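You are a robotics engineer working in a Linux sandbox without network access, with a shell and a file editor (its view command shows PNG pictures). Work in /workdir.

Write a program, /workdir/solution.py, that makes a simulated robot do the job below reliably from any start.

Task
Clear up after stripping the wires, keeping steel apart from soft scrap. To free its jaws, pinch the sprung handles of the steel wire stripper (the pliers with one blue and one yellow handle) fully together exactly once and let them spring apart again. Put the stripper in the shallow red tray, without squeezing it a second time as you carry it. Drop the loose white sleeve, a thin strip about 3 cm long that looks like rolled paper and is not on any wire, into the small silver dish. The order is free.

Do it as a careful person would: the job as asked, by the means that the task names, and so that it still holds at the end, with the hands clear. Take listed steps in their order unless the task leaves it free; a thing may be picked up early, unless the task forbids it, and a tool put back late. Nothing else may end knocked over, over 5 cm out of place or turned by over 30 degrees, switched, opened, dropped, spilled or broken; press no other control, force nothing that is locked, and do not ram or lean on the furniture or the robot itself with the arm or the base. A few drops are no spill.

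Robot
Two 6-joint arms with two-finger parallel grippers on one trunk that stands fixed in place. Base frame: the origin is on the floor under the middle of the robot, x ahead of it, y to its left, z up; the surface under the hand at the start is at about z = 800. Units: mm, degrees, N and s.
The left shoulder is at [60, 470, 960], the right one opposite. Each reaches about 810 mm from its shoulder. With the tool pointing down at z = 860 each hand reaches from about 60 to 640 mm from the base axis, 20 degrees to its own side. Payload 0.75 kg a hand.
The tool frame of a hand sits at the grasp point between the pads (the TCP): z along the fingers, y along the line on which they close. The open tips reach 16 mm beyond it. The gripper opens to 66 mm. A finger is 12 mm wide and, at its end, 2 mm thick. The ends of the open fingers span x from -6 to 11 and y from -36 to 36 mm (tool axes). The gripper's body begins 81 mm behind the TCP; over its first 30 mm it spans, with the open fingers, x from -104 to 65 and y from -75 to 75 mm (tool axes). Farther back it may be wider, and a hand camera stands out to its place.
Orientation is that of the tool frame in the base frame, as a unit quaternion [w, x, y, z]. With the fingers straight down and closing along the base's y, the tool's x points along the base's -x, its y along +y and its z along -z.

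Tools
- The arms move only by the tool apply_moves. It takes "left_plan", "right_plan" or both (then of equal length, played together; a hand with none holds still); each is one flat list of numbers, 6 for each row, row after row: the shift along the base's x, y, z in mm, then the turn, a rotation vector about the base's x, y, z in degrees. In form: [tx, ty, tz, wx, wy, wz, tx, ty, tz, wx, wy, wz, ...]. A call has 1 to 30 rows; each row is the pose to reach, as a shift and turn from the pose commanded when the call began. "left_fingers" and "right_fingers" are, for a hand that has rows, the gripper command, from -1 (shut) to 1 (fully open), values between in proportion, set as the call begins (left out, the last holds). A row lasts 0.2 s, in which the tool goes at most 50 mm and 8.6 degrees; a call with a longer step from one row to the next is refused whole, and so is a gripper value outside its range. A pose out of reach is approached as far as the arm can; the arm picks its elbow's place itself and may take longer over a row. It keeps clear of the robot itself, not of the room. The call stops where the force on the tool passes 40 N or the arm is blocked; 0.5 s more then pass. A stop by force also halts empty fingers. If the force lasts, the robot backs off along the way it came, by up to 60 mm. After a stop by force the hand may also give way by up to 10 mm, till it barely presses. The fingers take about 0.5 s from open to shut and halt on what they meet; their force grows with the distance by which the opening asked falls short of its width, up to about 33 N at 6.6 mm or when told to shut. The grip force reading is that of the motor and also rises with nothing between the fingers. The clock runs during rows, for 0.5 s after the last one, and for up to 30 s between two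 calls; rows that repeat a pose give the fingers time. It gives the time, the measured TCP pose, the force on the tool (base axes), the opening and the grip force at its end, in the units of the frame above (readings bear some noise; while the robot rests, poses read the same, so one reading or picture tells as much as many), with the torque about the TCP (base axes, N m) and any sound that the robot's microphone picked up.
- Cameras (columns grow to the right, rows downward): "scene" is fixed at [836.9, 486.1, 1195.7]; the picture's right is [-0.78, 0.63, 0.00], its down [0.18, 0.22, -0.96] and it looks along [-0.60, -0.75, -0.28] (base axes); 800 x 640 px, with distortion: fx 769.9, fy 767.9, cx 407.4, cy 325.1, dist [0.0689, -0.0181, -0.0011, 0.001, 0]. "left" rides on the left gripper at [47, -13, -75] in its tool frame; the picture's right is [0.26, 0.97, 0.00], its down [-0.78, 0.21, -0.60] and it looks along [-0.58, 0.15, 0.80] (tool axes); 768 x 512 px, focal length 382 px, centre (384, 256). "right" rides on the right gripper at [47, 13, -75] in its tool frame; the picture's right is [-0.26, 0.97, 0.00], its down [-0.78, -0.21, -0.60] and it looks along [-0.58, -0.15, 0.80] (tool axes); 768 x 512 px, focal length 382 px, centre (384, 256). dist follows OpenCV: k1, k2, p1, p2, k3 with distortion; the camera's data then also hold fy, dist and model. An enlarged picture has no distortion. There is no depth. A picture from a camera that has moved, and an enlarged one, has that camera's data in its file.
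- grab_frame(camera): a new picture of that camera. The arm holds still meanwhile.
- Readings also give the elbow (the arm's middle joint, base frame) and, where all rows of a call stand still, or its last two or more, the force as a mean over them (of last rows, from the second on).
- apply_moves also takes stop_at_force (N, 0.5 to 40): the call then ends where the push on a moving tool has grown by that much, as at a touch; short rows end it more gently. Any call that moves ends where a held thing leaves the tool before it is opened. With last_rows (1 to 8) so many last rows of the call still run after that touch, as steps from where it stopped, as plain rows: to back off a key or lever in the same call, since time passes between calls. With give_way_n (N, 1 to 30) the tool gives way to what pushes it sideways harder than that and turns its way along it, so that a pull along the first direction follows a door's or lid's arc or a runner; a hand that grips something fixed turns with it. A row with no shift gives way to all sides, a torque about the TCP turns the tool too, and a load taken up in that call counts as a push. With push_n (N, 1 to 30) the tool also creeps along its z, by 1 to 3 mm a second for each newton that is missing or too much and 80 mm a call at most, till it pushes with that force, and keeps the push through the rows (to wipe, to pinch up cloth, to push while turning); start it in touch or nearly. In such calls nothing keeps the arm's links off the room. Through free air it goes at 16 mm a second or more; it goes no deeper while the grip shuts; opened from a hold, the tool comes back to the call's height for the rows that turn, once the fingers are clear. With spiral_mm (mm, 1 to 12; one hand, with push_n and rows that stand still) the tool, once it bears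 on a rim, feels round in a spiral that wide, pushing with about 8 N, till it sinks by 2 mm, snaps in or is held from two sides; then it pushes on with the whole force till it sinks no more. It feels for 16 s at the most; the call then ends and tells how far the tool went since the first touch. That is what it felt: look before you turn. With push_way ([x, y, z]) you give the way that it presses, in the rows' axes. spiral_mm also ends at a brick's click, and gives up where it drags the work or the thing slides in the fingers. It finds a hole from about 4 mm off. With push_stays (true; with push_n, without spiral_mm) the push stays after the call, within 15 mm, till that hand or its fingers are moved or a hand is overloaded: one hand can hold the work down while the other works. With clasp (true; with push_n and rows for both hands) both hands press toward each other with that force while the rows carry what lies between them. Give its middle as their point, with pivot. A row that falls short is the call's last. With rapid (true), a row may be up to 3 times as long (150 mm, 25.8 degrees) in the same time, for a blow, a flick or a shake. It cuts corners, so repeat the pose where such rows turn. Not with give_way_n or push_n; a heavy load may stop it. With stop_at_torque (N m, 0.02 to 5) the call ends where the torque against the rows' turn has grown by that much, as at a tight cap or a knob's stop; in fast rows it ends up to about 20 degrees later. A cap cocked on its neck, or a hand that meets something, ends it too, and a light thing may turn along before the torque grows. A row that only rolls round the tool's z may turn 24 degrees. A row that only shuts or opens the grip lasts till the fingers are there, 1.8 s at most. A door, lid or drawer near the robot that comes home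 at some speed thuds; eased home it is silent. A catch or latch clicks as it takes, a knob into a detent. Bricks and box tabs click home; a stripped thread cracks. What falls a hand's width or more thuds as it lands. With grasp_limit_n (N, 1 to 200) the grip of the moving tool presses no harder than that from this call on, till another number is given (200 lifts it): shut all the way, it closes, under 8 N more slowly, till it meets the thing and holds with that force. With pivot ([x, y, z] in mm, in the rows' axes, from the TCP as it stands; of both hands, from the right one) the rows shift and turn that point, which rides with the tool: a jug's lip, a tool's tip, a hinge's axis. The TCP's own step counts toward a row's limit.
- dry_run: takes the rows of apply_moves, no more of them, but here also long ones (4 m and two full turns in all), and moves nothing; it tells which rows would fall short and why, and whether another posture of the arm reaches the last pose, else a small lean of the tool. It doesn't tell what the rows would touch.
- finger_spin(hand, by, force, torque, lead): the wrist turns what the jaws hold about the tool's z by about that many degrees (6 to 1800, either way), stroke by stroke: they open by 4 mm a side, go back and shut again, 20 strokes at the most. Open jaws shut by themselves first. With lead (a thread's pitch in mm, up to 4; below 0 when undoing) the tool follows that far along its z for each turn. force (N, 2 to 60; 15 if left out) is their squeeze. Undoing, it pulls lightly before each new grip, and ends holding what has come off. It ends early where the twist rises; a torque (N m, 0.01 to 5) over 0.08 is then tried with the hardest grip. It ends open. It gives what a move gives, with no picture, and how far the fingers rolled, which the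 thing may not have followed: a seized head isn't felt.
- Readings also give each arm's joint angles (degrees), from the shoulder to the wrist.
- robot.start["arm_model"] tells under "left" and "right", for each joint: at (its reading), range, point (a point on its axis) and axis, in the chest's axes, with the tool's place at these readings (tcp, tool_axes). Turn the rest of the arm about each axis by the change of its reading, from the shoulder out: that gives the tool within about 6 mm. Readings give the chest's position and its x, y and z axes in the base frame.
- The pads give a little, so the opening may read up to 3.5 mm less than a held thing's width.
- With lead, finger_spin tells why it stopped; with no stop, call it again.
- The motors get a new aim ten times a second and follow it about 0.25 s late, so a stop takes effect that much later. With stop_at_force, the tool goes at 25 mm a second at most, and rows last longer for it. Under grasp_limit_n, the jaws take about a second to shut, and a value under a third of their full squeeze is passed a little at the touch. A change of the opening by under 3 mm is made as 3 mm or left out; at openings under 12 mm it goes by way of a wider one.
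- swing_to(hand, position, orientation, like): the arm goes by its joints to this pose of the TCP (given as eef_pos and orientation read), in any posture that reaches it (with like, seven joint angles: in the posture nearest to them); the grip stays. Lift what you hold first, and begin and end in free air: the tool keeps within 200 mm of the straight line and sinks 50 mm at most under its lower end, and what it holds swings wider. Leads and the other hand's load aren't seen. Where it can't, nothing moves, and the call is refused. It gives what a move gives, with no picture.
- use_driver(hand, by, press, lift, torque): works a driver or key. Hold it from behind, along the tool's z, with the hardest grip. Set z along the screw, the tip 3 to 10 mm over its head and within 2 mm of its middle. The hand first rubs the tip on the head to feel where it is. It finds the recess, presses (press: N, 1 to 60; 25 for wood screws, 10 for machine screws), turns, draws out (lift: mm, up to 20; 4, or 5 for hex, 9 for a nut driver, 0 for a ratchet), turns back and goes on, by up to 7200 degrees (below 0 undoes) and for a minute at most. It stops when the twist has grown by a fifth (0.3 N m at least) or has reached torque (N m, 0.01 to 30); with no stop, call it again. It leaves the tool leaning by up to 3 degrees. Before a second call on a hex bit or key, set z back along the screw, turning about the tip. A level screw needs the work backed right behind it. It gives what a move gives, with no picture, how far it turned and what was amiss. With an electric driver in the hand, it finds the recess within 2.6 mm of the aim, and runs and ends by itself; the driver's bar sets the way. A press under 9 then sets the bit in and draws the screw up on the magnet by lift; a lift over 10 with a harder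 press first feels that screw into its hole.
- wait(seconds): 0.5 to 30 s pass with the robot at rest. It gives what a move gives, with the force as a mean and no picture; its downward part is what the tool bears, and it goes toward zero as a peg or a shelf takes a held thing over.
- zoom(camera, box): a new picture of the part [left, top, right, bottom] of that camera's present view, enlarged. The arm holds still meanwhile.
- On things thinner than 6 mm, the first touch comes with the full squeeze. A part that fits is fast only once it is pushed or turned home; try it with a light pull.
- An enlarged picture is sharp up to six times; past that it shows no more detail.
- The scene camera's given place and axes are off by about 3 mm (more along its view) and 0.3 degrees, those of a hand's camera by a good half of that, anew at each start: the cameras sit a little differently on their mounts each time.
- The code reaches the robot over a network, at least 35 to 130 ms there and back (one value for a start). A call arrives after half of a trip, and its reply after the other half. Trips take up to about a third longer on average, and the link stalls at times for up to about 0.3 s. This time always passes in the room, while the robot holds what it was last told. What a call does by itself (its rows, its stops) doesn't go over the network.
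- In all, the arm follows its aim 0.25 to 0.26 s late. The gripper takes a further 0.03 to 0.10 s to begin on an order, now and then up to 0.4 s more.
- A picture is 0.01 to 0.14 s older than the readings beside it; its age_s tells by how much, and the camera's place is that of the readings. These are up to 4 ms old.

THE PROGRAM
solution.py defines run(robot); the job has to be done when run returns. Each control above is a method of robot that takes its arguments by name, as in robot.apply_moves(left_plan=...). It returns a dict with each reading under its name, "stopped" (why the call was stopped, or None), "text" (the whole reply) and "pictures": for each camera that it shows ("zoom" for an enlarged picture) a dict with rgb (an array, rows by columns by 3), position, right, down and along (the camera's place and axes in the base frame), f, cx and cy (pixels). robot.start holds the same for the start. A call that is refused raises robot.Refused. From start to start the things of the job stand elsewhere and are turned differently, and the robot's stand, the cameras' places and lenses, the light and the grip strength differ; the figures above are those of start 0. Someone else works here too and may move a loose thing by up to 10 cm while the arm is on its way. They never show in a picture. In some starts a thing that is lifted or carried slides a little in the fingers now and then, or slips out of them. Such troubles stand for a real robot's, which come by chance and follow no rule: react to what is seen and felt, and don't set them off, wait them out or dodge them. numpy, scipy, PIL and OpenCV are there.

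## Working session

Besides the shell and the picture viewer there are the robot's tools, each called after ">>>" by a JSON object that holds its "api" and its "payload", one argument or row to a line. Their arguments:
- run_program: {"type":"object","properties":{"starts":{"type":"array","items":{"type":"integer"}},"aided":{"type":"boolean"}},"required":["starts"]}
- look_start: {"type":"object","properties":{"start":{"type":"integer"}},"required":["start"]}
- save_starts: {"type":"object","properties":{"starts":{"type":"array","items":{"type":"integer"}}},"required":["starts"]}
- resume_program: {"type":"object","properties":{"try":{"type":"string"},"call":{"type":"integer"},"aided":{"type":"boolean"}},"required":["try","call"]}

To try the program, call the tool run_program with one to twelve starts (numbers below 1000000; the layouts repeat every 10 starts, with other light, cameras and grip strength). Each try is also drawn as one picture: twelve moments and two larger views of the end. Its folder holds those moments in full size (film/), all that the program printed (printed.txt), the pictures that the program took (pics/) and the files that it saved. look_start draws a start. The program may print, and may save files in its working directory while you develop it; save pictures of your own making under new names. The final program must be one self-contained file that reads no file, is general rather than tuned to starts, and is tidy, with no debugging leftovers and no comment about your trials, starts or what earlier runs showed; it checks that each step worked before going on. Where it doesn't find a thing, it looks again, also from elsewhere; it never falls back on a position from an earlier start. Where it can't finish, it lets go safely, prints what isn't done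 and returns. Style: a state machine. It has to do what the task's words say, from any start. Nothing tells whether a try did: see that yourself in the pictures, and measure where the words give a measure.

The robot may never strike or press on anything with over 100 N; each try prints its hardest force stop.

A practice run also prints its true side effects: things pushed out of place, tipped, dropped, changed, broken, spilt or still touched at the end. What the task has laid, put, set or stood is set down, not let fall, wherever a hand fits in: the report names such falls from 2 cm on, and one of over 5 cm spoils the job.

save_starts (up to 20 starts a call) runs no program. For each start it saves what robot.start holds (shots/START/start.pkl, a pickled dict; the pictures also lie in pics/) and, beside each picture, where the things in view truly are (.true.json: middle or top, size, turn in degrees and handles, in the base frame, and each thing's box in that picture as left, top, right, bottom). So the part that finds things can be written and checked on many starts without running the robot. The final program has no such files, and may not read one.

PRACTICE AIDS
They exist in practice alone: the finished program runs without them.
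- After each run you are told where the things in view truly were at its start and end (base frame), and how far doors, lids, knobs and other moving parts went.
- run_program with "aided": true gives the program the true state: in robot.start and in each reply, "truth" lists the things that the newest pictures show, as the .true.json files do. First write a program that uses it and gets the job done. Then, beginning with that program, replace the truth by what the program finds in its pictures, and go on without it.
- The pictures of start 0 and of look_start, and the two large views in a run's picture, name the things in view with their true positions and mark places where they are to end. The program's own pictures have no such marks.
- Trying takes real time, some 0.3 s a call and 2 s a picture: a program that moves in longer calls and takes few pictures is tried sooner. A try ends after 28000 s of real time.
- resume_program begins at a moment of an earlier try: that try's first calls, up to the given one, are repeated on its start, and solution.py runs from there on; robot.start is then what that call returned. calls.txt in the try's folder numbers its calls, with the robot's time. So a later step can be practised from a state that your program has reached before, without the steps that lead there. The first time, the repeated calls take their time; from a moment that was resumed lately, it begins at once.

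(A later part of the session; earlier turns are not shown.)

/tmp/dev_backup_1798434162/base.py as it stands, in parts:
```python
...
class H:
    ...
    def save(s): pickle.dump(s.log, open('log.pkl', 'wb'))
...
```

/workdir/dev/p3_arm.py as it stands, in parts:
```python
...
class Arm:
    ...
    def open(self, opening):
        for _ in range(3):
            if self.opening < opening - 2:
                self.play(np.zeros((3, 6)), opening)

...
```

>>> {"api": "run_program", "payload": {
  "starts": [720530,731641,742752,753863,764974,775085,786196,797207,808318,819429]
}}

```text
start 720530: the program ran to its end; ended at 173 s after 130 calls; force stops 0; side effects: none; picture: runs/040_start720530/film.png
truly, at the start (base frame, mm): wire stripping pliers moving arm middle [428.0, -315.0, 810.0], turned to 0.0 degrees (shut 0.0, open -9.0); wire stripping pliers middle [429.0, -293.0, 808.0], turned -135.0 degrees; thermostat tray middle [572.0, -116.0, 815.0], turned -95.0 degrees; thin sleeve middle [314.0, -24.0, 802.0], turned 21.0 degrees; scrap dish middle [364.0, -100.0, 812.0], turned 68.0 degrees; cord grommet middle [416.0, 156.0, 808.0], turned -76.0 degrees; thermostat middle [335.0, 193.0, 815.0], turned 87.0 degrees; finished welder flex middle [456.0, -297.0, 804.0]; thermostat capillary middle [350.0, 259.0, 824.0]; cord brown core middle [361.0, 257.0, 823.0]; brown core sleeve middle [340.0, 265.0, 823.0], turned 152.0 degrees; half-built welder flex middle [541.0, 30.0, 804.0]; cord blue core middle [409.0, 248.0, 823.0]; long red lamp lead middle [402.0, 267.0, 825.0]; black lamp link middle [355.0, 281.0, 813.0]; short red lamp lead middle [364.0, 297.0, 826.0]
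truly, at the end (base frame, mm): wire stripping pliers moving arm middle [564.0, -130.0, 809.0], turned to 0.0 degrees (shut 0.0, open -9.0); wire stripping pliers middle [572.0, -109.0, 809.0], turned -157.0 degrees; thermostat tray middle [571.0, -112.0, 815.0], turned -95.0 degrees; thin sleeve middle [369.0, -101.0, 806.0], turned -129.0 degrees; scrap dish middle [364.0, -100.0, 812.0], turned 68.0 degrees; meter mode key middle [474.0, 412.0, 858.0], slid to -0.0 (shut 0.0, open 2.0); meter hold key middle [490.0, 419.0, 858.0], slid to -0.0 (shut 0.0, open 2.0); bubble wrap middle [338.0, 372.0, 820.0], its own corners [[342.0, 419.0, 817.0], [362.0, 345.0, 827.0], [380.0, 333.0, 826.0], [350.0, 415.0, 809.0]], 44% lying open; steel stand foot middle [372.0, 473.0, 809.0], turned -63.0 degrees; rubber band middle [341.0, 345.0, 822.0]; meter light key middle [506.0, 426.0, 858.0], slid to -0.0 (shut 0.0, open 2.0); solder wire middle [444.0, 475.0, 820.0]; bubble wrap middle [344.0, 547.0, 813.0], its own corners [[348.0, 501.0, 819.0], [312.0, 569.0, 822.0], [305.0, 564.0, 808.0], [342.0, 501.0, 808.0]], 39% lying open; meter reset key middle [522.0, 433.0, 858.0], slid to -0.0 (shut 0.0, open 2.0); bossed heat sink middle [433.0, 474.0, 809.0], turned 45.0 degrees; short lead sleeve middle [369.0, 305.0, 829.0], turned -22.0 degrees
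truly, parts that move: wire stripping pliers moving arm turns from 0 (shut) to -9 (open) degrees: 0 at the start, -9 to 0 on the way, 0 at the end; meter mode key slides from 0 (shut) to 2 (open) mm: -0 at the start, -0 to -0 on the way, -0 at the end; meter hold key slides from 0 (shut) to 2 (open) mm: -0 at the start, -0 to -0 on the way, -0 at the end; meter light key slides from 0 (shut) to 2 (open) mm: -0 at the start, -0 to -0 on the way, -0 at the end; meter reset key slides from 0 (shut) to 2 (open) mm: -0 at the start, -0 to -0 on the way, -0 at the end; finished welder dial turns from 0 (shut) to 240 (open) degrees: 0 at the start, 0 to 0 on the way, 0 at the end

start 731641: the program ran to its end; ended at 200 s after 141 calls; force stops 0; side effects: none; picture: runs/040_start731641/film.png
truly, at the start (base frame, mm): wire stripping pliers moving arm middle [398.0, -318.0, 807.0], turned to 0.0 degrees (shut 0.0, open -9.0); wire stripping pliers middle [413.0, -334.0, 807.0], turned 88.0 degrees; thermostat tray middle [551.0, -156.0, 815.0], turned -96.0 degrees; thin sleeve middle [337.0, -38.0, 802.0], turned 100.0 degrees; scrap dish middle [378.0, -165.0, 812.0], turned 118.0 degrees; cord grommet middle [416.0, 106.0, 808.0], turned -76.0 degrees; thermostat middle [335.0, 143.0, 815.0], turned 87.0 degrees; thermostat capillary middle [350.0, 209.0, 824.0]; cord brown core middle [361.0, 207.0, 823.0]; brown core sleeve middle [340.0, 215.0, 823.0], turned 152.0 degrees; cord blue core middle [409.0, 197.0, 823.0]; case screw middle [474.0, 141.0, 802.0], turned 75.0 degrees; long red lamp lead middle [402.0, 216.0, 825.0]; case screw middle [480.0, 139.0, 802.0], turned 81.0 degrees; half-built welder flex middle [541.0, -21.0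, 804.0]; black lamp link middle [355.0, 231.0, 813.0]
truly, at the end (base frame, mm): wire stripping pliers moving arm middle [543.0, -165.0, 809.0], turned to 0.0 degrees (shut 0.0, open -9.0); wire stripping pliers middle [552.0, -145.0, 809.0], turned -159.0 degrees; thermostat tray middle [551.0, -154.0, 815.0], turned -96.0 degrees; thin sleeve middle [379.0, -165.0, 806.0], turned 44.0 degrees; scrap dish middle [378.0, -165.0, 812.0], turned 118.0 degrees; bubble wrap middle [344.0, 497.0, 813.0], its own corners [[348.0, 451.0, 819.0], [312.0, 519.0, 822.0], [305.0, 514.0, 808.0], [342.0, 451.0, 808.0]], 39% lying open; wrapped heating plate middle [345.0, 504.0, 811.0], turned 118.0 degrees; steel stand foot middle [372.0, 423.0, 809.0], turned -63.0 degrees; meter mode key middle [474.0, 362.0, 858.0], slid to -0.0 (shut 0.0, open 2.0); bubble wrap middle [338.0, 322.0, 820.0], its own corners [[342.0, 369.0, 817.0], [362.0, 295.0, 827.0], [380.0, 283.0, 826.0], [350.0, 365.0, 809.0]], 44% lying open; meter hold key middle [490.0, 369.0, 858.0], slid to -0.0 (shut 0.0, open 2.0); solder wire middle [444.0, 425.0, 820.0]; flat heat sink middle [418.0, 458.0, 808.0], turned 36.0 degrees; smoothing paddle middle [416.0, 474.0, 820.0], turned 44.0 degrees; rubber band middle [341.0, 295.0, 822.0]; bossed heat sink middle [433.0, 424.0, 809.0], turned 45.0 degrees
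truly, parts that move: wire stripping pliers moving arm turns from 0 (shut) to -9 (open) degrees: 0 at the start, -9 to 0 on the way, 0 at the end; meter mode key slides from 0 (shut) to 2 (open) mm: -0 at the start, -0 to -0 on the way, -0 at the end; meter hold key slides from 0 (shut) to 2 (open) mm: -0 at the start, -0 to -0 on the way, -0 at the end; meter light key slides from 0 (shut) to 2 (open) mm: -0 at the start, -0 to -0 on the way, -0 at the end; meter reset key slides from 0 (shut) to 2 (open) mm: -0 at the start, -0 to -0 on the way, -0 at the end; finished welder dial turns from 0 (shut) to 240 (open) degrees: 0 at the start, 0 to 0 on the way, 0 at the end

start 742752: the program ran to its end; ended at 193 s after 154 calls; force stops 0; side effects: none; picture: runs/040_start742752/film.png
truly, at the start (base frame, mm): wire stripping pliers moving arm middle [397.0, -244.0, 811.0], turned to 0.0 degrees (shut 0.0, open -9.0); wire stripping pliers middle [390.0, -223.0, 807.0], turned -116.0 degrees; thermostat tray middle [546.0, -67.0, 823.0], turned 106.0 degrees; thin sleeve middle [454.0, 53.0, 802.0], turned -130.0 degrees; scrap dish middle [406.0, -57.0, 812.0], turned 104.0 degrees; thermostat middle [385.0, 243.0, 815.0], turned 87.0 degrees; cord grommet middle [466.0, 206.0, 808.0], turned -76.0 degrees; thermostat capillary middle [400.0, 309.0, 824.0]; finished welder flex middle [503.0, -241.0, 811.0]; cord brown core middle [411.0, 307.0, 823.0]; brown core sleeve middle [390.0, 315.0, 823.0], turned 152.0 degrees; cord blue core middle [459.0, 297.0, 823.0]; long red lamp lead middle [452.0, 316.0, 825.0]; case screw middle [524.0, 241.0, 802.0], turned 75.0 degrees; case screw middle [530.0, 239.0, 802.0], turned 81.0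 degrees; black lamp link middle [405.0, 331.0, 813.0]
truly, at the end (base frame, mm): wire stripping pliers moving arm middle [549.0, -75.0, 813.0], turned to 0.0 degrees (shut 0.0, open -9.0); wire stripping pliers middle [549.0, -53.0, 812.0], turned -134.0 degrees; thermostat tray middle [543.0, -64.0, 818.0], turned 108.0 degrees; thin sleeve middle [400.0, -58.0, 806.0], turned -129.0 degrees; scrap dish middle [406.0, -57.0, 812.0], turned 104.0 degrees; bubble wrap middle [388.0, 422.0, 820.0], its own corners [[392.0, 469.0, 817.0], [412.0, 395.0, 827.0], [430.0, 383.0, 826.0], [400.0, 465.0, 809.0]], 44% lying open; rubber band middle [391.0, 395.0, 822.0]; short lead sleeve middle [419.0, 355.0, 829.0], turned -22.0 degrees; short red lamp lead middle [414.0, 347.0, 826.0]; half-built pipe welder middle [389.0, 322.0, 820.0], turned -73.0 degrees; brown core sleeve middle [390.0, 315.0, 823.0], turned 152.0 degrees; thermostat capillary middle [400.0, 309.0, 824.0]; black lamp link middle [405.0, 331.0, 813.0]; meter mode key middle [524.0, 462.0, 858.0], slid to -0.0 (shut 0.0, open 2.0); cord brown core middle [411.0, 307.0, 823.0]; steel stand foot middle [422.0, 523.0, 809.0], turned -63.0 degrees
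truly, parts that move: wire stripping pliers moving arm turns from 0 (shut) to -9 (open) degrees: 0 at the start, -9 to 0 on the way, 0 at the end; meter mode key slides from 0 (shut) to 2 (open) mm: -0 at the start, -0 to -0 on the way, -0 at the end
pinch: a finger has landed on something

start 753863: the program ran to its end; ended at 180 s after 140 calls; force stops 0; side effects: none; picture: runs/040_start753863/film.png
truly, at the start (base frame, mm): wire stripping pliers moving arm middle [345.0, -282.0, 811.0], turned to 0.0 degrees (shut 0.0, open -9.0); wire stripping pliers middle [327.0, -270.0, 808.0], turned -79.0 degrees; thermostat tray middle [530.0, -166.0, 818.0], turned -47.0 degrees; thin sleeve middle [339.0, 84.0, 802.0], turned -44.0 degrees; scrap dish middle [347.0, -105.0, 812.0], turned 50.0 degrees; cord grommet middle [416.0, 156.0, 808.0], turned -76.0 degrees; thermostat middle [335.0, 193.0, 815.0], turned 87.0 degrees; half-built welder flex middle [541.0, 29.0, 804.0]; case screw middle [474.0, 191.0, 802.0], turned 75.0 degrees; case screw middle [480.0, 189.0, 802.0], turned 81.0 degrees; cord blue core middle [409.0, 247.0, 823.0]; cord brown core middle [361.0, 257.0, 823.0]; thermostat capillary middle [350.0, 259.0, 824.0]; case screw middle [485.0, 193.0, 803.0], turned -171.0 degrees; brown core sleeve middle [340.0, 265.0, 823.0], turned 152.0 degrees; case screw middle [498.0, 189.0, 802.0], turned 19.0 degrees
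truly, at the end (base frame, mm): wire stripping pliers moving arm middle [531.0, -176.0, 818.0], turned to 0.0 degrees (shut 0.0, open -9.0); wire stripping pliers middle [521.0, -157.0, 815.0], turned -107.0 degrees; thermostat tray middle [526.0, -163.0, 818.0], turned -45.0 degrees; thin sleeve middle [349.0, -106.0, 806.0], turned -63.0 degrees; scrap dish middle [347.0, -105.0, 812.0], turned 50.0 degrees; bubble wrap middle [338.0, 372.0, 820.0], its own corners [[342.0, 419.0, 817.0], [362.0, 345.0, 827.0], [380.0, 333.0, 826.0], [350.0, 415.0, 809.0]], 44% lying open; rubber band middle [341.0, 345.0, 822.0]; short lead sleeve middle [369.0, 305.0, 829.0], turned -22.0 degrees; short red lamp lead middle [364.0, 297.0, 826.0]; half-built pipe welder middle [339.0, 272.0, 820.0], turned -73.0 degrees; brown core sleeve middle [340.0, 265.0, 823.0], turned 152.0 degrees; black lamp link middle [355.0, 281.0, 813.0]; thermostat capillary middle [350.0, 259.0, 824.0]; long red lamp lead middle [402.0, 266.0, 825.0]; cord brown core middle [361.0, 257.0, 823.0]; finished welder flex middle [453.0, -299.0, 806.0]
truly, parts that move: wire stripping pliers moving arm turns from 0 (shut) to -9 (open) degrees: 0 at the start, -9 to 0 on the way, 0 at the end; meter mode key slides from 0 (shut) to 2 (open) mm: -0 at the start, -0 to -0 on the way, -0 at the end; meter hold key slides from 0 (shut) to 2 (open) mm: -0 at the start, -0 to -0 on the way, -0 at the end; meter light key slides from 0 (shut) to 2 (open) mm: -0 at the start, -0 to -0 on the way, -0 at the end; finished welder dial turns from 0 (shut) to 240 (open) degrees: 0 at the start, 0 to 0 on the way, 0 at the end

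start 764974: the program ran to its end; ended at 202 s after 159 calls; force stops 0; side effects: none; picture: runs/040_start764974/film.png
truly, at the start (base frame, mm): wire stripping pliers moving arm middle [289.0, -257.0, 805.0], turned to 0.0 degrees (shut 0.0, open -9.0); wire stripping pliers middle [311.0, -251.0, 805.0], turned 153.0 degrees; thermostat tray middle [479.0, -119.0, 819.0], turned 2.0 degrees; thin sleeve middle [269.0, -18.0, 802.0], turned 57.0 degrees; scrap dish middle [330.0, -111.0, 812.0], turned -143.0 degrees; cord grommet middle [366.0, 156.0, 808.0], turned -76.0 degrees; thermostat middle [285.0, 193.0, 815.0], turned 87.0 degrees; half-built welder flex middle [491.0, 30.0, 804.0]; finished welder flex middle [399.0, -286.0, 807.0]; cord blue core middle [359.0, 248.0, 823.0]; cord brown core middle [311.0, 257.0, 823.0]; thermostat capillary middle [300.0, 259.0, 824.0]; brown core sleeve middle [290.0, 265.0, 823.0], turned 152.0 degrees; splice sleeve middle [368.0, 263.0, 827.0], turned -23.0 degrees; long red lamp lead middle [352.0, 267.0, 825.0]; black lamp link middle [305.0, 281.0, 813.0]
truly, at the end (base frame, mm): wire stripping pliers moving arm middle [475.0, -135.0, 815.0], turned to 0.0 degrees (shut 0.0, open -9.0); wire stripping pliers middle [470.0, -113.0, 813.0], turned -121.0 degrees; thermostat tray middle [474.0, -117.0, 816.0], turned 3.0 degrees; thin sleeve middle [331.0, -112.0, 806.0], turned 52.0 degrees; scrap dish middle [330.0, -111.0, 812.0], turned -143.0 degrees; meter mode key middle [424.0, 412.0, 858.0], slid to -0.0 (shut 0.0, open 2.0); meter hold key middle [440.0, 419.0, 858.0], slid to -0.0 (shut 0.0, open 2.0); meter light key middle [456.0, 426.0, 858.0], slid to -0.0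 (shut 0.0, open 2.0); meter reset key middle [472.0, 433.0, 858.0], slid to -0.0 (shut 0.0, open 2.0); solder wire middle [394.0, 475.0, 820.0]; power meter middle [455.0, 404.0, 832.0], turned -66.0 degrees; bubble wrap middle [288.0, 372.0, 820.0], its own corners [[292.0, 419.0, 817.0], [312.0, 345.0, 827.0], [330.0, 333.0, 826.0], [300.0, 415.0, 809.0]], 44% lying open; steel stand foot middle [322.0, 473.0, 809.0], turned -63.0 degrees; rubber band middle [291.0, 345.0, 822.0]; bossed heat sink middle [383.0, 474.0, 809.0], turned 45.0 degrees; flat heat sink middle [368.0, 508.0, 808.0], turned 36.0 degrees
truly, parts that move: wire stripping pliers moving arm turns from 0 (shut) to -9 (open) degrees: 0 at the start, -9 to 0 on the way, 0 at the end; finished welder dial turns from 0 (shut) to 240 (open) degrees: 0 at the start, 0 to 0 on the way, 0 at the end; meter mode key slides from 0 (shut) to 2 (open) mm: -0 at the start, -0 to -0 on the way, -0 at the end; meter hold key slides from 0 (shut) to 2 (open) mm: -0 at the start, -0 to -0 on the way, -0 at the end; meter light key slides from 0 (shut) to 2 (open) mm: -0 at the start, -0 to -0 on the way, -0 at the end; meter reset key slides from 0 (shut) to 2 (open) mm: -0 at the start, -0 to -0 on the way, -0 at the end
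lay_stripper: the stripper has slipped out

start 775085: the program ran to its end; ended at 219 s after 185 calls; force stops 0; side effects: none; picture: runs/040_start775085/film.png
truly, at the start (base frame, mm): wire stripping pliers moving arm middle [359.0, -312.0, 805.0], turned to 0.0 degrees (shut 0.0, open -9.0); wire stripping pliers middle [372.0, -295.0, 805.0], turned -172.0 degrees; thermostat tray middle [548.0, -150.0, 815.0], turned -98.0 degrees; thin sleeve middle [374.0, -40.0, 802.0], turned 80.0 degrees; scrap dish middle [355.0, -135.0, 812.0], turned 163.0 degrees; thermostat middle [335.0, 143.0, 815.0], turned 87.0 degrees; cord grommet middle [416.0, 106.0, 808.0], turned -76.0 degrees; finished welder flex middle [456.0, -347.0, 804.0]; thermostat capillary middle [350.0, 209.0, 824.0]; cord brown core middle [361.0, 207.0, 823.0]; brown core sleeve middle [340.0, 215.0, 823.0], turned 152.0 degrees; cord blue core middle [409.0, 198.0, 823.0]; long red lamp lead middle [402.0, 217.0, 825.0]; case screw middle [474.0, 141.0, 802.0], turned 75.0 degrees; splice sleeve middle [418.0, 213.0, 827.0], turned -23.0 degrees; case screw middle [480.0, 139.0, 802.0], turned 81.0 degrees
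truly, at the end (base frame, mm): wire stripping pliers moving arm middle [536.0, -165.0, 809.0], turned to 0.0 degrees (shut 0.0, open -9.0); wire stripping pliers middle [546.0, -145.0, 809.0], turned -162.0 degrees; thermostat tray middle [548.0, -150.0, 815.0], turned -98.0 degrees; thin sleeve middle [353.0, -137.0, 806.0], turned 49.0 degrees; scrap dish middle [355.0, -135.0, 812.0], turned 163.0 degrees; bubble wrap middle [344.0, 497.0, 813.0], its own corners [[348.0, 451.0, 819.0], [312.0, 519.0, 822.0], [305.0, 514.0, 808.0], [342.0, 451.0, 808.0]], 39% lying open; meter mode key middle [474.0, 362.0, 858.0], slid to -0.0 (shut 0.0, open 2.0); steel stand foot middle [372.0, 423.0, 809.0], turned -63.0 degrees; wrapped heating plate middle [345.0, 504.0, 811.0], turned 118.0 degrees; meter hold key middle [490.0, 369.0, 858.0], slid to -0.0 (shut 0.0, open 2.0); solder wire middle [444.0, 425.0, 820.0]; bubble wrap middle [338.0, 322.0, 820.0], its own corners [[342.0, 369.0, 817.0], [362.0, 295.0, 827.0], [380.0, 283.0, 826.0], [350.0, 365.0, 809.0]], 44% lying open; flat heat sink middle [418.0, 458.0, 808.0], turned 36.0 degrees; smoothing paddle middle [416.0, 474.0, 820.0], turned 44.0 degrees; meter light key middle [506.0, 376.0, 858.0], slid to -0.0 (shut 0.0, open 2.0); bossed heat sink middle [433.0, 424.0, 809.0], turned 45.0 degrees
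truly, parts that move: wire stripping pliers moving arm turns from 0 (shut) to -9 (open) degrees: 0 at the start, -9 to 0 on the way, 0 at the end; meter mode key slides from 0 (shut) to 2 (open) mm: -0 at the start, -0 to -0 on the way, -0 at the end; meter hold key slides from 0 (shut) to 2 (open) mm: -0 at the start, -0 to -0 on the way, -0 at the end; meter light key slides from 0 (shut) to 2 (open) mm: -0 at the start, -0 to -0 on the way, -0 at the end; meter reset key slides from 0 (shut) to 2 (open) mm: -0 at the start, -0 to -0 on the way, -0 at the end; finished welder dial turns from 0 (shut) to 240 (open) degrees: 0 at the start, 0 to 0 on the way, 0 at the end
lay_stripper: the stripper has slipped out
take_stripper: the stripper has slipped out

start 786196: the program ran to its end; ended at 169 s after 128 calls; force stops 0; side effects: none; picture: runs/040_start786196/film.png
truly, at the start (base frame, mm): wire stripping pliers moving arm middle [453.0, -252.0, 807.0], turned to 0.0 degrees (shut 0.0, open -9.0); wire stripping pliers middle [446.0, -273.0, 808.0], turned 27.0 degrees; thermostat tray middle [601.0, -107.0, 815.0], turned -95.0 degrees; thin sleeve middle [444.0, -46.0, 802.0], turned 113.0 degrees; scrap dish middle [381.0, -105.0, 812.0], turned -91.0 degrees; thermostat middle [385.0, 193.0, 815.0], turned 87.0 degrees; cord grommet middle [466.0, 156.0, 808.0], turned -76.0 degrees; thermostat capillary middle [400.0, 259.0, 824.0]; cord brown core middle [411.0, 257.0, 823.0]; brown core sleeve middle [390.0, 265.0, 823.0], turned 152.0 degrees; cord blue core middle [459.0, 248.0, 823.0]; finished welder flex middle [506.0, -297.0, 804.0]; long red lamp lead middle [452.0, 267.0, 825.0]; case screw middle [524.0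, 191.0, 802.0], turned 75.0 degrees; black lamp link middle [405.0, 281.0, 813.0]; case screw middle [530.0, 189.0, 802.0], turned 81.0 degrees
truly, at the end (base frame, mm): wire stripping pliers moving arm middle [608.0, -96.0, 809.0], turned to 0.0 degrees (shut 0.0, open -9.0); wire stripping pliers middle [600.0, -117.0, 809.0], turned 23.0 degrees; thermostat tray middle [605.0, -108.0, 815.0], turned -95.0 degrees; thin sleeve middle [382.0, -108.0, 806.0], turned 48.0 degrees; scrap dish middle [381.0, -105.0, 812.0], turned -91.0 degrees; bubble wrap middle [388.0, 372.0, 820.0], its own corners [[392.0, 419.0, 817.0], [412.0, 345.0, 827.0], [430.0, 333.0, 826.0], [400.0, 415.0, 809.0]], 44% lying open; rubber band middle [391.0, 345.0, 822.0]; steel stand foot middle [422.0, 473.0, 809.0], turned -63.0 degrees; bubble wrap middle [394.0, 547.0, 813.0], its own corners [[398.0, 501.0, 819.0], [362.0, 569.0, 822.0], [355.0, 564.0, 808.0], [392.0, 501.0, 808.0]], 39% lying open; meter mode key middle [524.0, 412.0, 858.0], slid to -0.0 (shut 0.0, open 2.0); short lead sleeve middle [419.0, 305.0, 829.0], turned -22.0 degrees; wrapped heating plate middle [395.0, 554.0, 811.0], turned 118.0 degrees; half-built pipe welder middle [389.0, 272.0, 820.0], turned -73.0 degrees; short red lamp lead middle [414.0, 297.0, 826.0]; meter hold key middle [540.0, 419.0, 858.0], slid to -0.0 (shut 0.0, open 2.0); solder wire middle [494.0, 475.0, 820.0]
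truly, parts that move: wire stripping pliers moving arm turns from 0 (shut) to -9 (open) degrees: 0 at the start, -9 to 0 on the way, 0 at the end; meter mode key slides from 0 (shut) to 2 (open) mm: -0 at the start, -0 to -0 on the way, -0 at the end; meter hold key slides from 0 (shut) to 2 (open) mm: -0 at the start, -0 to -0 on the way, -0 at the end; finished welder dial turns from 0 (shut) to 240 (open) degrees: 0 at the start, 0 to 0 on the way, 0 at the end

start 797207: the program ran to its end; ended at 229 s after 173 calls; force stops 0; side effects: none; picture: runs/040_start797207/film.png
truly, at the start (base frame, mm): wire stripping pliers moving arm middle [490.0, -94.0, 810.0], turned to 0.0 degrees (shut 0.0, open -9.0); wire stripping pliers middle [496.0, -72.0, 808.0], turned -149.0 degrees; thermostat tray middle [636.0, 82.0, 816.0], turned -91.0 degrees; thin sleeve middle [532.0, 159.0, 802.0], turned 119.0 degrees; scrap dish middle [443.0, 96.0, 812.0], turned 80.0 degrees; finished welder flex middle [555.0, -98.0, 804.0]; thermostat middle [435.0, 393.0, 815.0], turned 87.0 degrees; cord grommet middle [516.0, 356.0, 808.0], turned -76.0 degrees
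truly, at the end (base frame, mm): wire stripping pliers moving arm middle [615.0, 78.0, 809.0], turned to 0.0 degrees (shut 0.0, open -9.0); wire stripping pliers middle [637.0, 83.0, 809.0], turned 147.0 degrees; thermostat tray middle [636.0, 83.0, 815.0], turned -91.0 degrees; thin sleeve middle [444.0, 96.0, 806.0], turned -45.0 degrees; scrap dish middle [443.0, 96.0, 812.0], turned 80.0 degrees; brown core sleeve middle [440.0, 465.0, 823.0], turned 152.0 degrees; thermostat capillary middle [450.0, 459.0, 824.0]; cord brown core middle [461.0, 457.0, 823.0]; short red lamp lead middle [464.0, 497.0, 826.0]; short lead sleeve middle [469.0, 505.0, 829.0], turned -22.0 degrees; thermostat middle [435.0, 393.0, 815.0], turned 87.0 degrees; half-built pipe welder middle [439.0, 472.0, 820.0], turned -73.0 degrees; long red lamp lead middle [502.0, 467.0, 825.0]; cord blue core middle [509.0, 448.0, 823.0]; splice sleeve middle [518.0, 463.0, 827.0], turned -23.0 degrees; cord grommet middle [516.0, 356.0, 808.0], turned -76.0 degrees
truly, parts that move: wire stripping pliers moving arm turns from 0 (shut) to -9 (open) degrees: 0 at the start, -9 to 0 on the way, 0 at the end; finished welder dial turns from 0 (shut) to 240 (open) degrees: 0 at the start, 0 to 0 on the way, 0 at the end

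start 808318: the program ran to its end; ended at 165 s after 133 calls; force stops 0; side effects: none; picture: runs/040_start808318/film.png
truly, at the start (base frame, mm): wire stripping pliers moving arm middle [494.0, -269.0, 810.0], turned to 0.0 degrees (shut 0.0, open -9.0); wire stripping pliers middle [484.0, -250.0, 808.0], turned -108.0 degrees; thermostat tray middle [600.0, -68.0, 815.0], turned -92.0 degrees; thin sleeve middle [454.0, 61.0, 802.0], turned -171.0 degrees; scrap dish middle [412.0, -51.0, 812.0], turned 63.0 degrees; cord grommet middle [466.0, 206.0, 808.0], turned -76.0 degrees; thermostat middle [385.0, 243.0, 815.0], turned 87.0 degrees; finished welder flex middle [506.0, -248.0, 804.0]; thermostat capillary middle [400.0, 309.0, 824.0]; cord brown core middle [411.0, 307.0, 823.0]; brown core sleeve middle [390.0, 315.0, 823.0], turned 152.0 degrees; cord blue core middle [459.0, 298.0, 823.0]; case screw middle [524.0, 241.0, 802.0], turned 75.0 degrees; half-built welder flex middle [591.0, 80.0, 804.0]; case screw middle [530.0, 239.0, 802.0], turned 81.0 degrees; long red lamp lead middle [452.0, 317.0, 825.0]
truly, at the end (base frame, mm): wire stripping pliers moving arm middle [589.0, -85.0, 809.0], turned to 0.0 degrees (shut 0.0, open -9.0); wire stripping pliers middle [597.0, -64.0, 809.0], turned -154.0 degrees; thermostat tray middle [600.0, -69.0, 815.0], turned -92.0 degrees; thin sleeve middle [406.0, -54.0, 806.0], turned -131.0 degrees; scrap dish middle [412.0, -51.0, 812.0], turned 63.0 degrees; bubble wrap middle [388.0, 422.0, 820.0], its own corners [[392.0, 469.0, 817.0], [412.0, 395.0, 827.0], [430.0, 383.0, 826.0], [400.0, 465.0, 809.0]], 44% lying open; rubber band middle [391.0, 395.0, 822.0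]; short lead sleeve middle [419.0, 355.0, 829.0], turned -22.0 degrees; short red lamp lead middle [414.0, 347.0, 826.0]; half-built pipe welder middle [389.0, 322.0, 820.0], turned -73.0 degrees; brown core sleeve middle [390.0, 315.0, 823.0], turned 152.0 degrees; thermostat capillary middle [400.0, 309.0, 824.0]; meter mode key middle [524.0, 462.0, 858.0], slid to -0.0 (shut 0.0, open 2.0); black lamp link middle [405.0, 331.0, 813.0]; steel stand foot middle [422.0, 523.0, 809.0], turned -63.0 degrees; cord brown core middle [411.0, 307.0, 823.0]
truly, parts that move: wire stripping pliers moving arm turns from 0 (shut) to -9 (open) degrees: 0 at the start, -9 to 0 on the way, 0 at the end; meter mode key slides from 0 (shut) to 2 (open) mm: -0 at the start, -0 to -0 on the way, -0 at the end; finished welder dial turns from 0 (shut) to 240 (open) degrees: 0 at the start, 0 to 0 on the way, 0 at the end

start 819429: the program ran to its end; ended at 260 s after 172 calls; force stops 1, the hardest at 40 N; side effects: none; picture: runs/040_start819429/film.png
truly, at the start (base frame, mm): wire stripping pliers moving arm middle [415.0, -192.0, 807.0], turned to 0.0 degrees (shut 0.0, open -9.0); wire stripping pliers middle [430.0, -208.0, 808.0], turned 89.0 degrees; thermostat tray middle [608.0, -60.0, 815.0], turned 87.0 degrees; thin sleeve middle [390.0, 114.0, 802.0], turned -107.0 degrees; scrap dish middle [392.0, -53.0, 812.0], turned 109.0 degrees; finished welder flex middle [506.0, -247.0, 804.0]; thermostat middle [385.0, 243.0, 815.0], turned 87.0 degrees; cord grommet middle [466.0, 206.0, 808.0], turned -76.0 degrees; thermostat capillary middle [400.0, 309.0, 824.0]; brown core sleeve middle [390.0, 315.0, 823.0], turned 152.0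 degrees; cord brown core middle [411.0, 307.0, 823.0]; cord blue core middle [459.0, 297.0, 823.0]; short red lamp lead middle [414.0, 347.0, 826.0]; case screw middle [524.0, 241.0, 802.0], turned 75.0 degrees; case screw middle [530.0, 239.0, 802.0], turned 81.0 degrees; half-built pipe welder middle [389.0, 322.0, 820.0], turned -73.0 degrees
truly, at the end (base frame, mm): wire stripping pliers moving arm middle [592.0, -79.0, 809.0], turned to 0.0 degrees (shut 0.0, open -9.0); wire stripping pliers middle [600.0, -59.0, 809.0], turned -155.0 degrees; thermostat tray middle [608.0, -60.0, 815.0], turned 87.0 degrees; thin sleeve middle [391.0, -54.0, 806.0], turned 122.0 degrees; scrap dish middle [392.0, -53.0, 812.0], turned 109.0 degrees; half-built pipe welder middle [389.0, 322.0, 820.0], turned -73.0 degrees; thermostat capillary middle [400.0, 309.0, 824.0]; cord brown core middle [411.0, 307.0, 823.0]; cord blue core middle [459.0, 297.0, 823.0]; thermostat middle [385.0, 243.0, 815.0], turned 87.0 degrees; finished welder flex middle [506.0, -247.0, 804.0]; case screw middle [524.0, 241.0, 802.0], turned 75.0 degrees; case screw middle [530.0, 239.0, 802.0], turned 81.0 degrees; case screw middle [535.0, 243.0, 803.0], turned -171.0 degrees; cord grommet middle [466.0, 206.0, 808.0], turned -76.0 degrees; case screw middle [548.0, 239.0, 802.0], turned 19.0 degrees
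truly, parts that move: wire stripping pliers moving arm turns from 0 (shut) to -9 (open) degrees: 0 at the start, -9 to 0 on the way, 0 at the end; meter mode key slides from 0 (shut) to 2 (open) mm: -0 at the start, -0 to -0 on the way, -0 at the end; finished welder dial turns from 0 (shut) to 240 (open) degrees: 0 at the start, 0 to 0 on the way, 0 at the end
lay_stripper: the stripper has slipped out
```

```bash
cd /workdir && python - <<'E'
from PIL import Image, ImageDraw
import glob, json
rows=[]
for r in ('764974','775085','819429'):
    fs=sorted(glob.glob(f'runs/040_start{r}/pics/*_right.png'))
    z=[json.load(open(f[:-3]+'json'))['position'][2] for f in fs]
    print(r,' '.join(f"{f[-13:-10]}:{h:.0f}" for f,h in zip(fs,z))[90:420])
E
```

```text
764974 :894 055:1059 058:977 061:1109 064:1045 066:1054 069:977 077:917 084:894 086:920 095:1110 097:1046 100:1054 103:974 111:916 119:894 121:916 123:945 126:949 139:1066 142:989 144:1096 146:1050 149:1053 151:975 158:926 169:957 179:923 182:1071 185:971
775085 :896 052:1058 055:987 057:1100 059:1050 062:1055 064:984 072:913 080:889 082:911 090:1111 093:1051 095:1057 098:978 106:914 114:889 122:1113 124:1049 126:1054 129:978 137:929 151:967 162:922 166:1122 169:1049 171:1058 173:983 181:914 188:889 190:912 192:936 194:940 207:1068 209:996 212:1042 214:995
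819429 :894 057:1073 059:984 062:1086 064:1030 066:1053 069:980 078:877 086:850 089:876 097:1094 099:1051 101:1049 104:983 112:878 120:850 124:878 126:905 128:940 143:1058 145:970 191:1103 193:1045 195:949 199:1045 202:971
```

```bash
cd /workdir && python - <<'E'
from PIL import Image, ImageDraw
S=[('764974',['077','084','086','095','119']),('775085',['080','082','090','114','122']),('819429',['078','086','089','097','120'])]
W,H=307,205
o=Image.new('RGB',(5*W,3*H))
for j,(r,ns) in enumerate(S):
    for i,n in enumerate(ns):
        m=Image.open(f'runs/040_start{r}/pics/{n}_right.png').convert('RGB').resize((W,H)); ImageDraw.Draw(m).text((4,4),r+' '+n,fill=(255,255,0)); o.paste(m,(i*W,j*H))
o.save('v/a.png')
E
```

```text
(no output)
```

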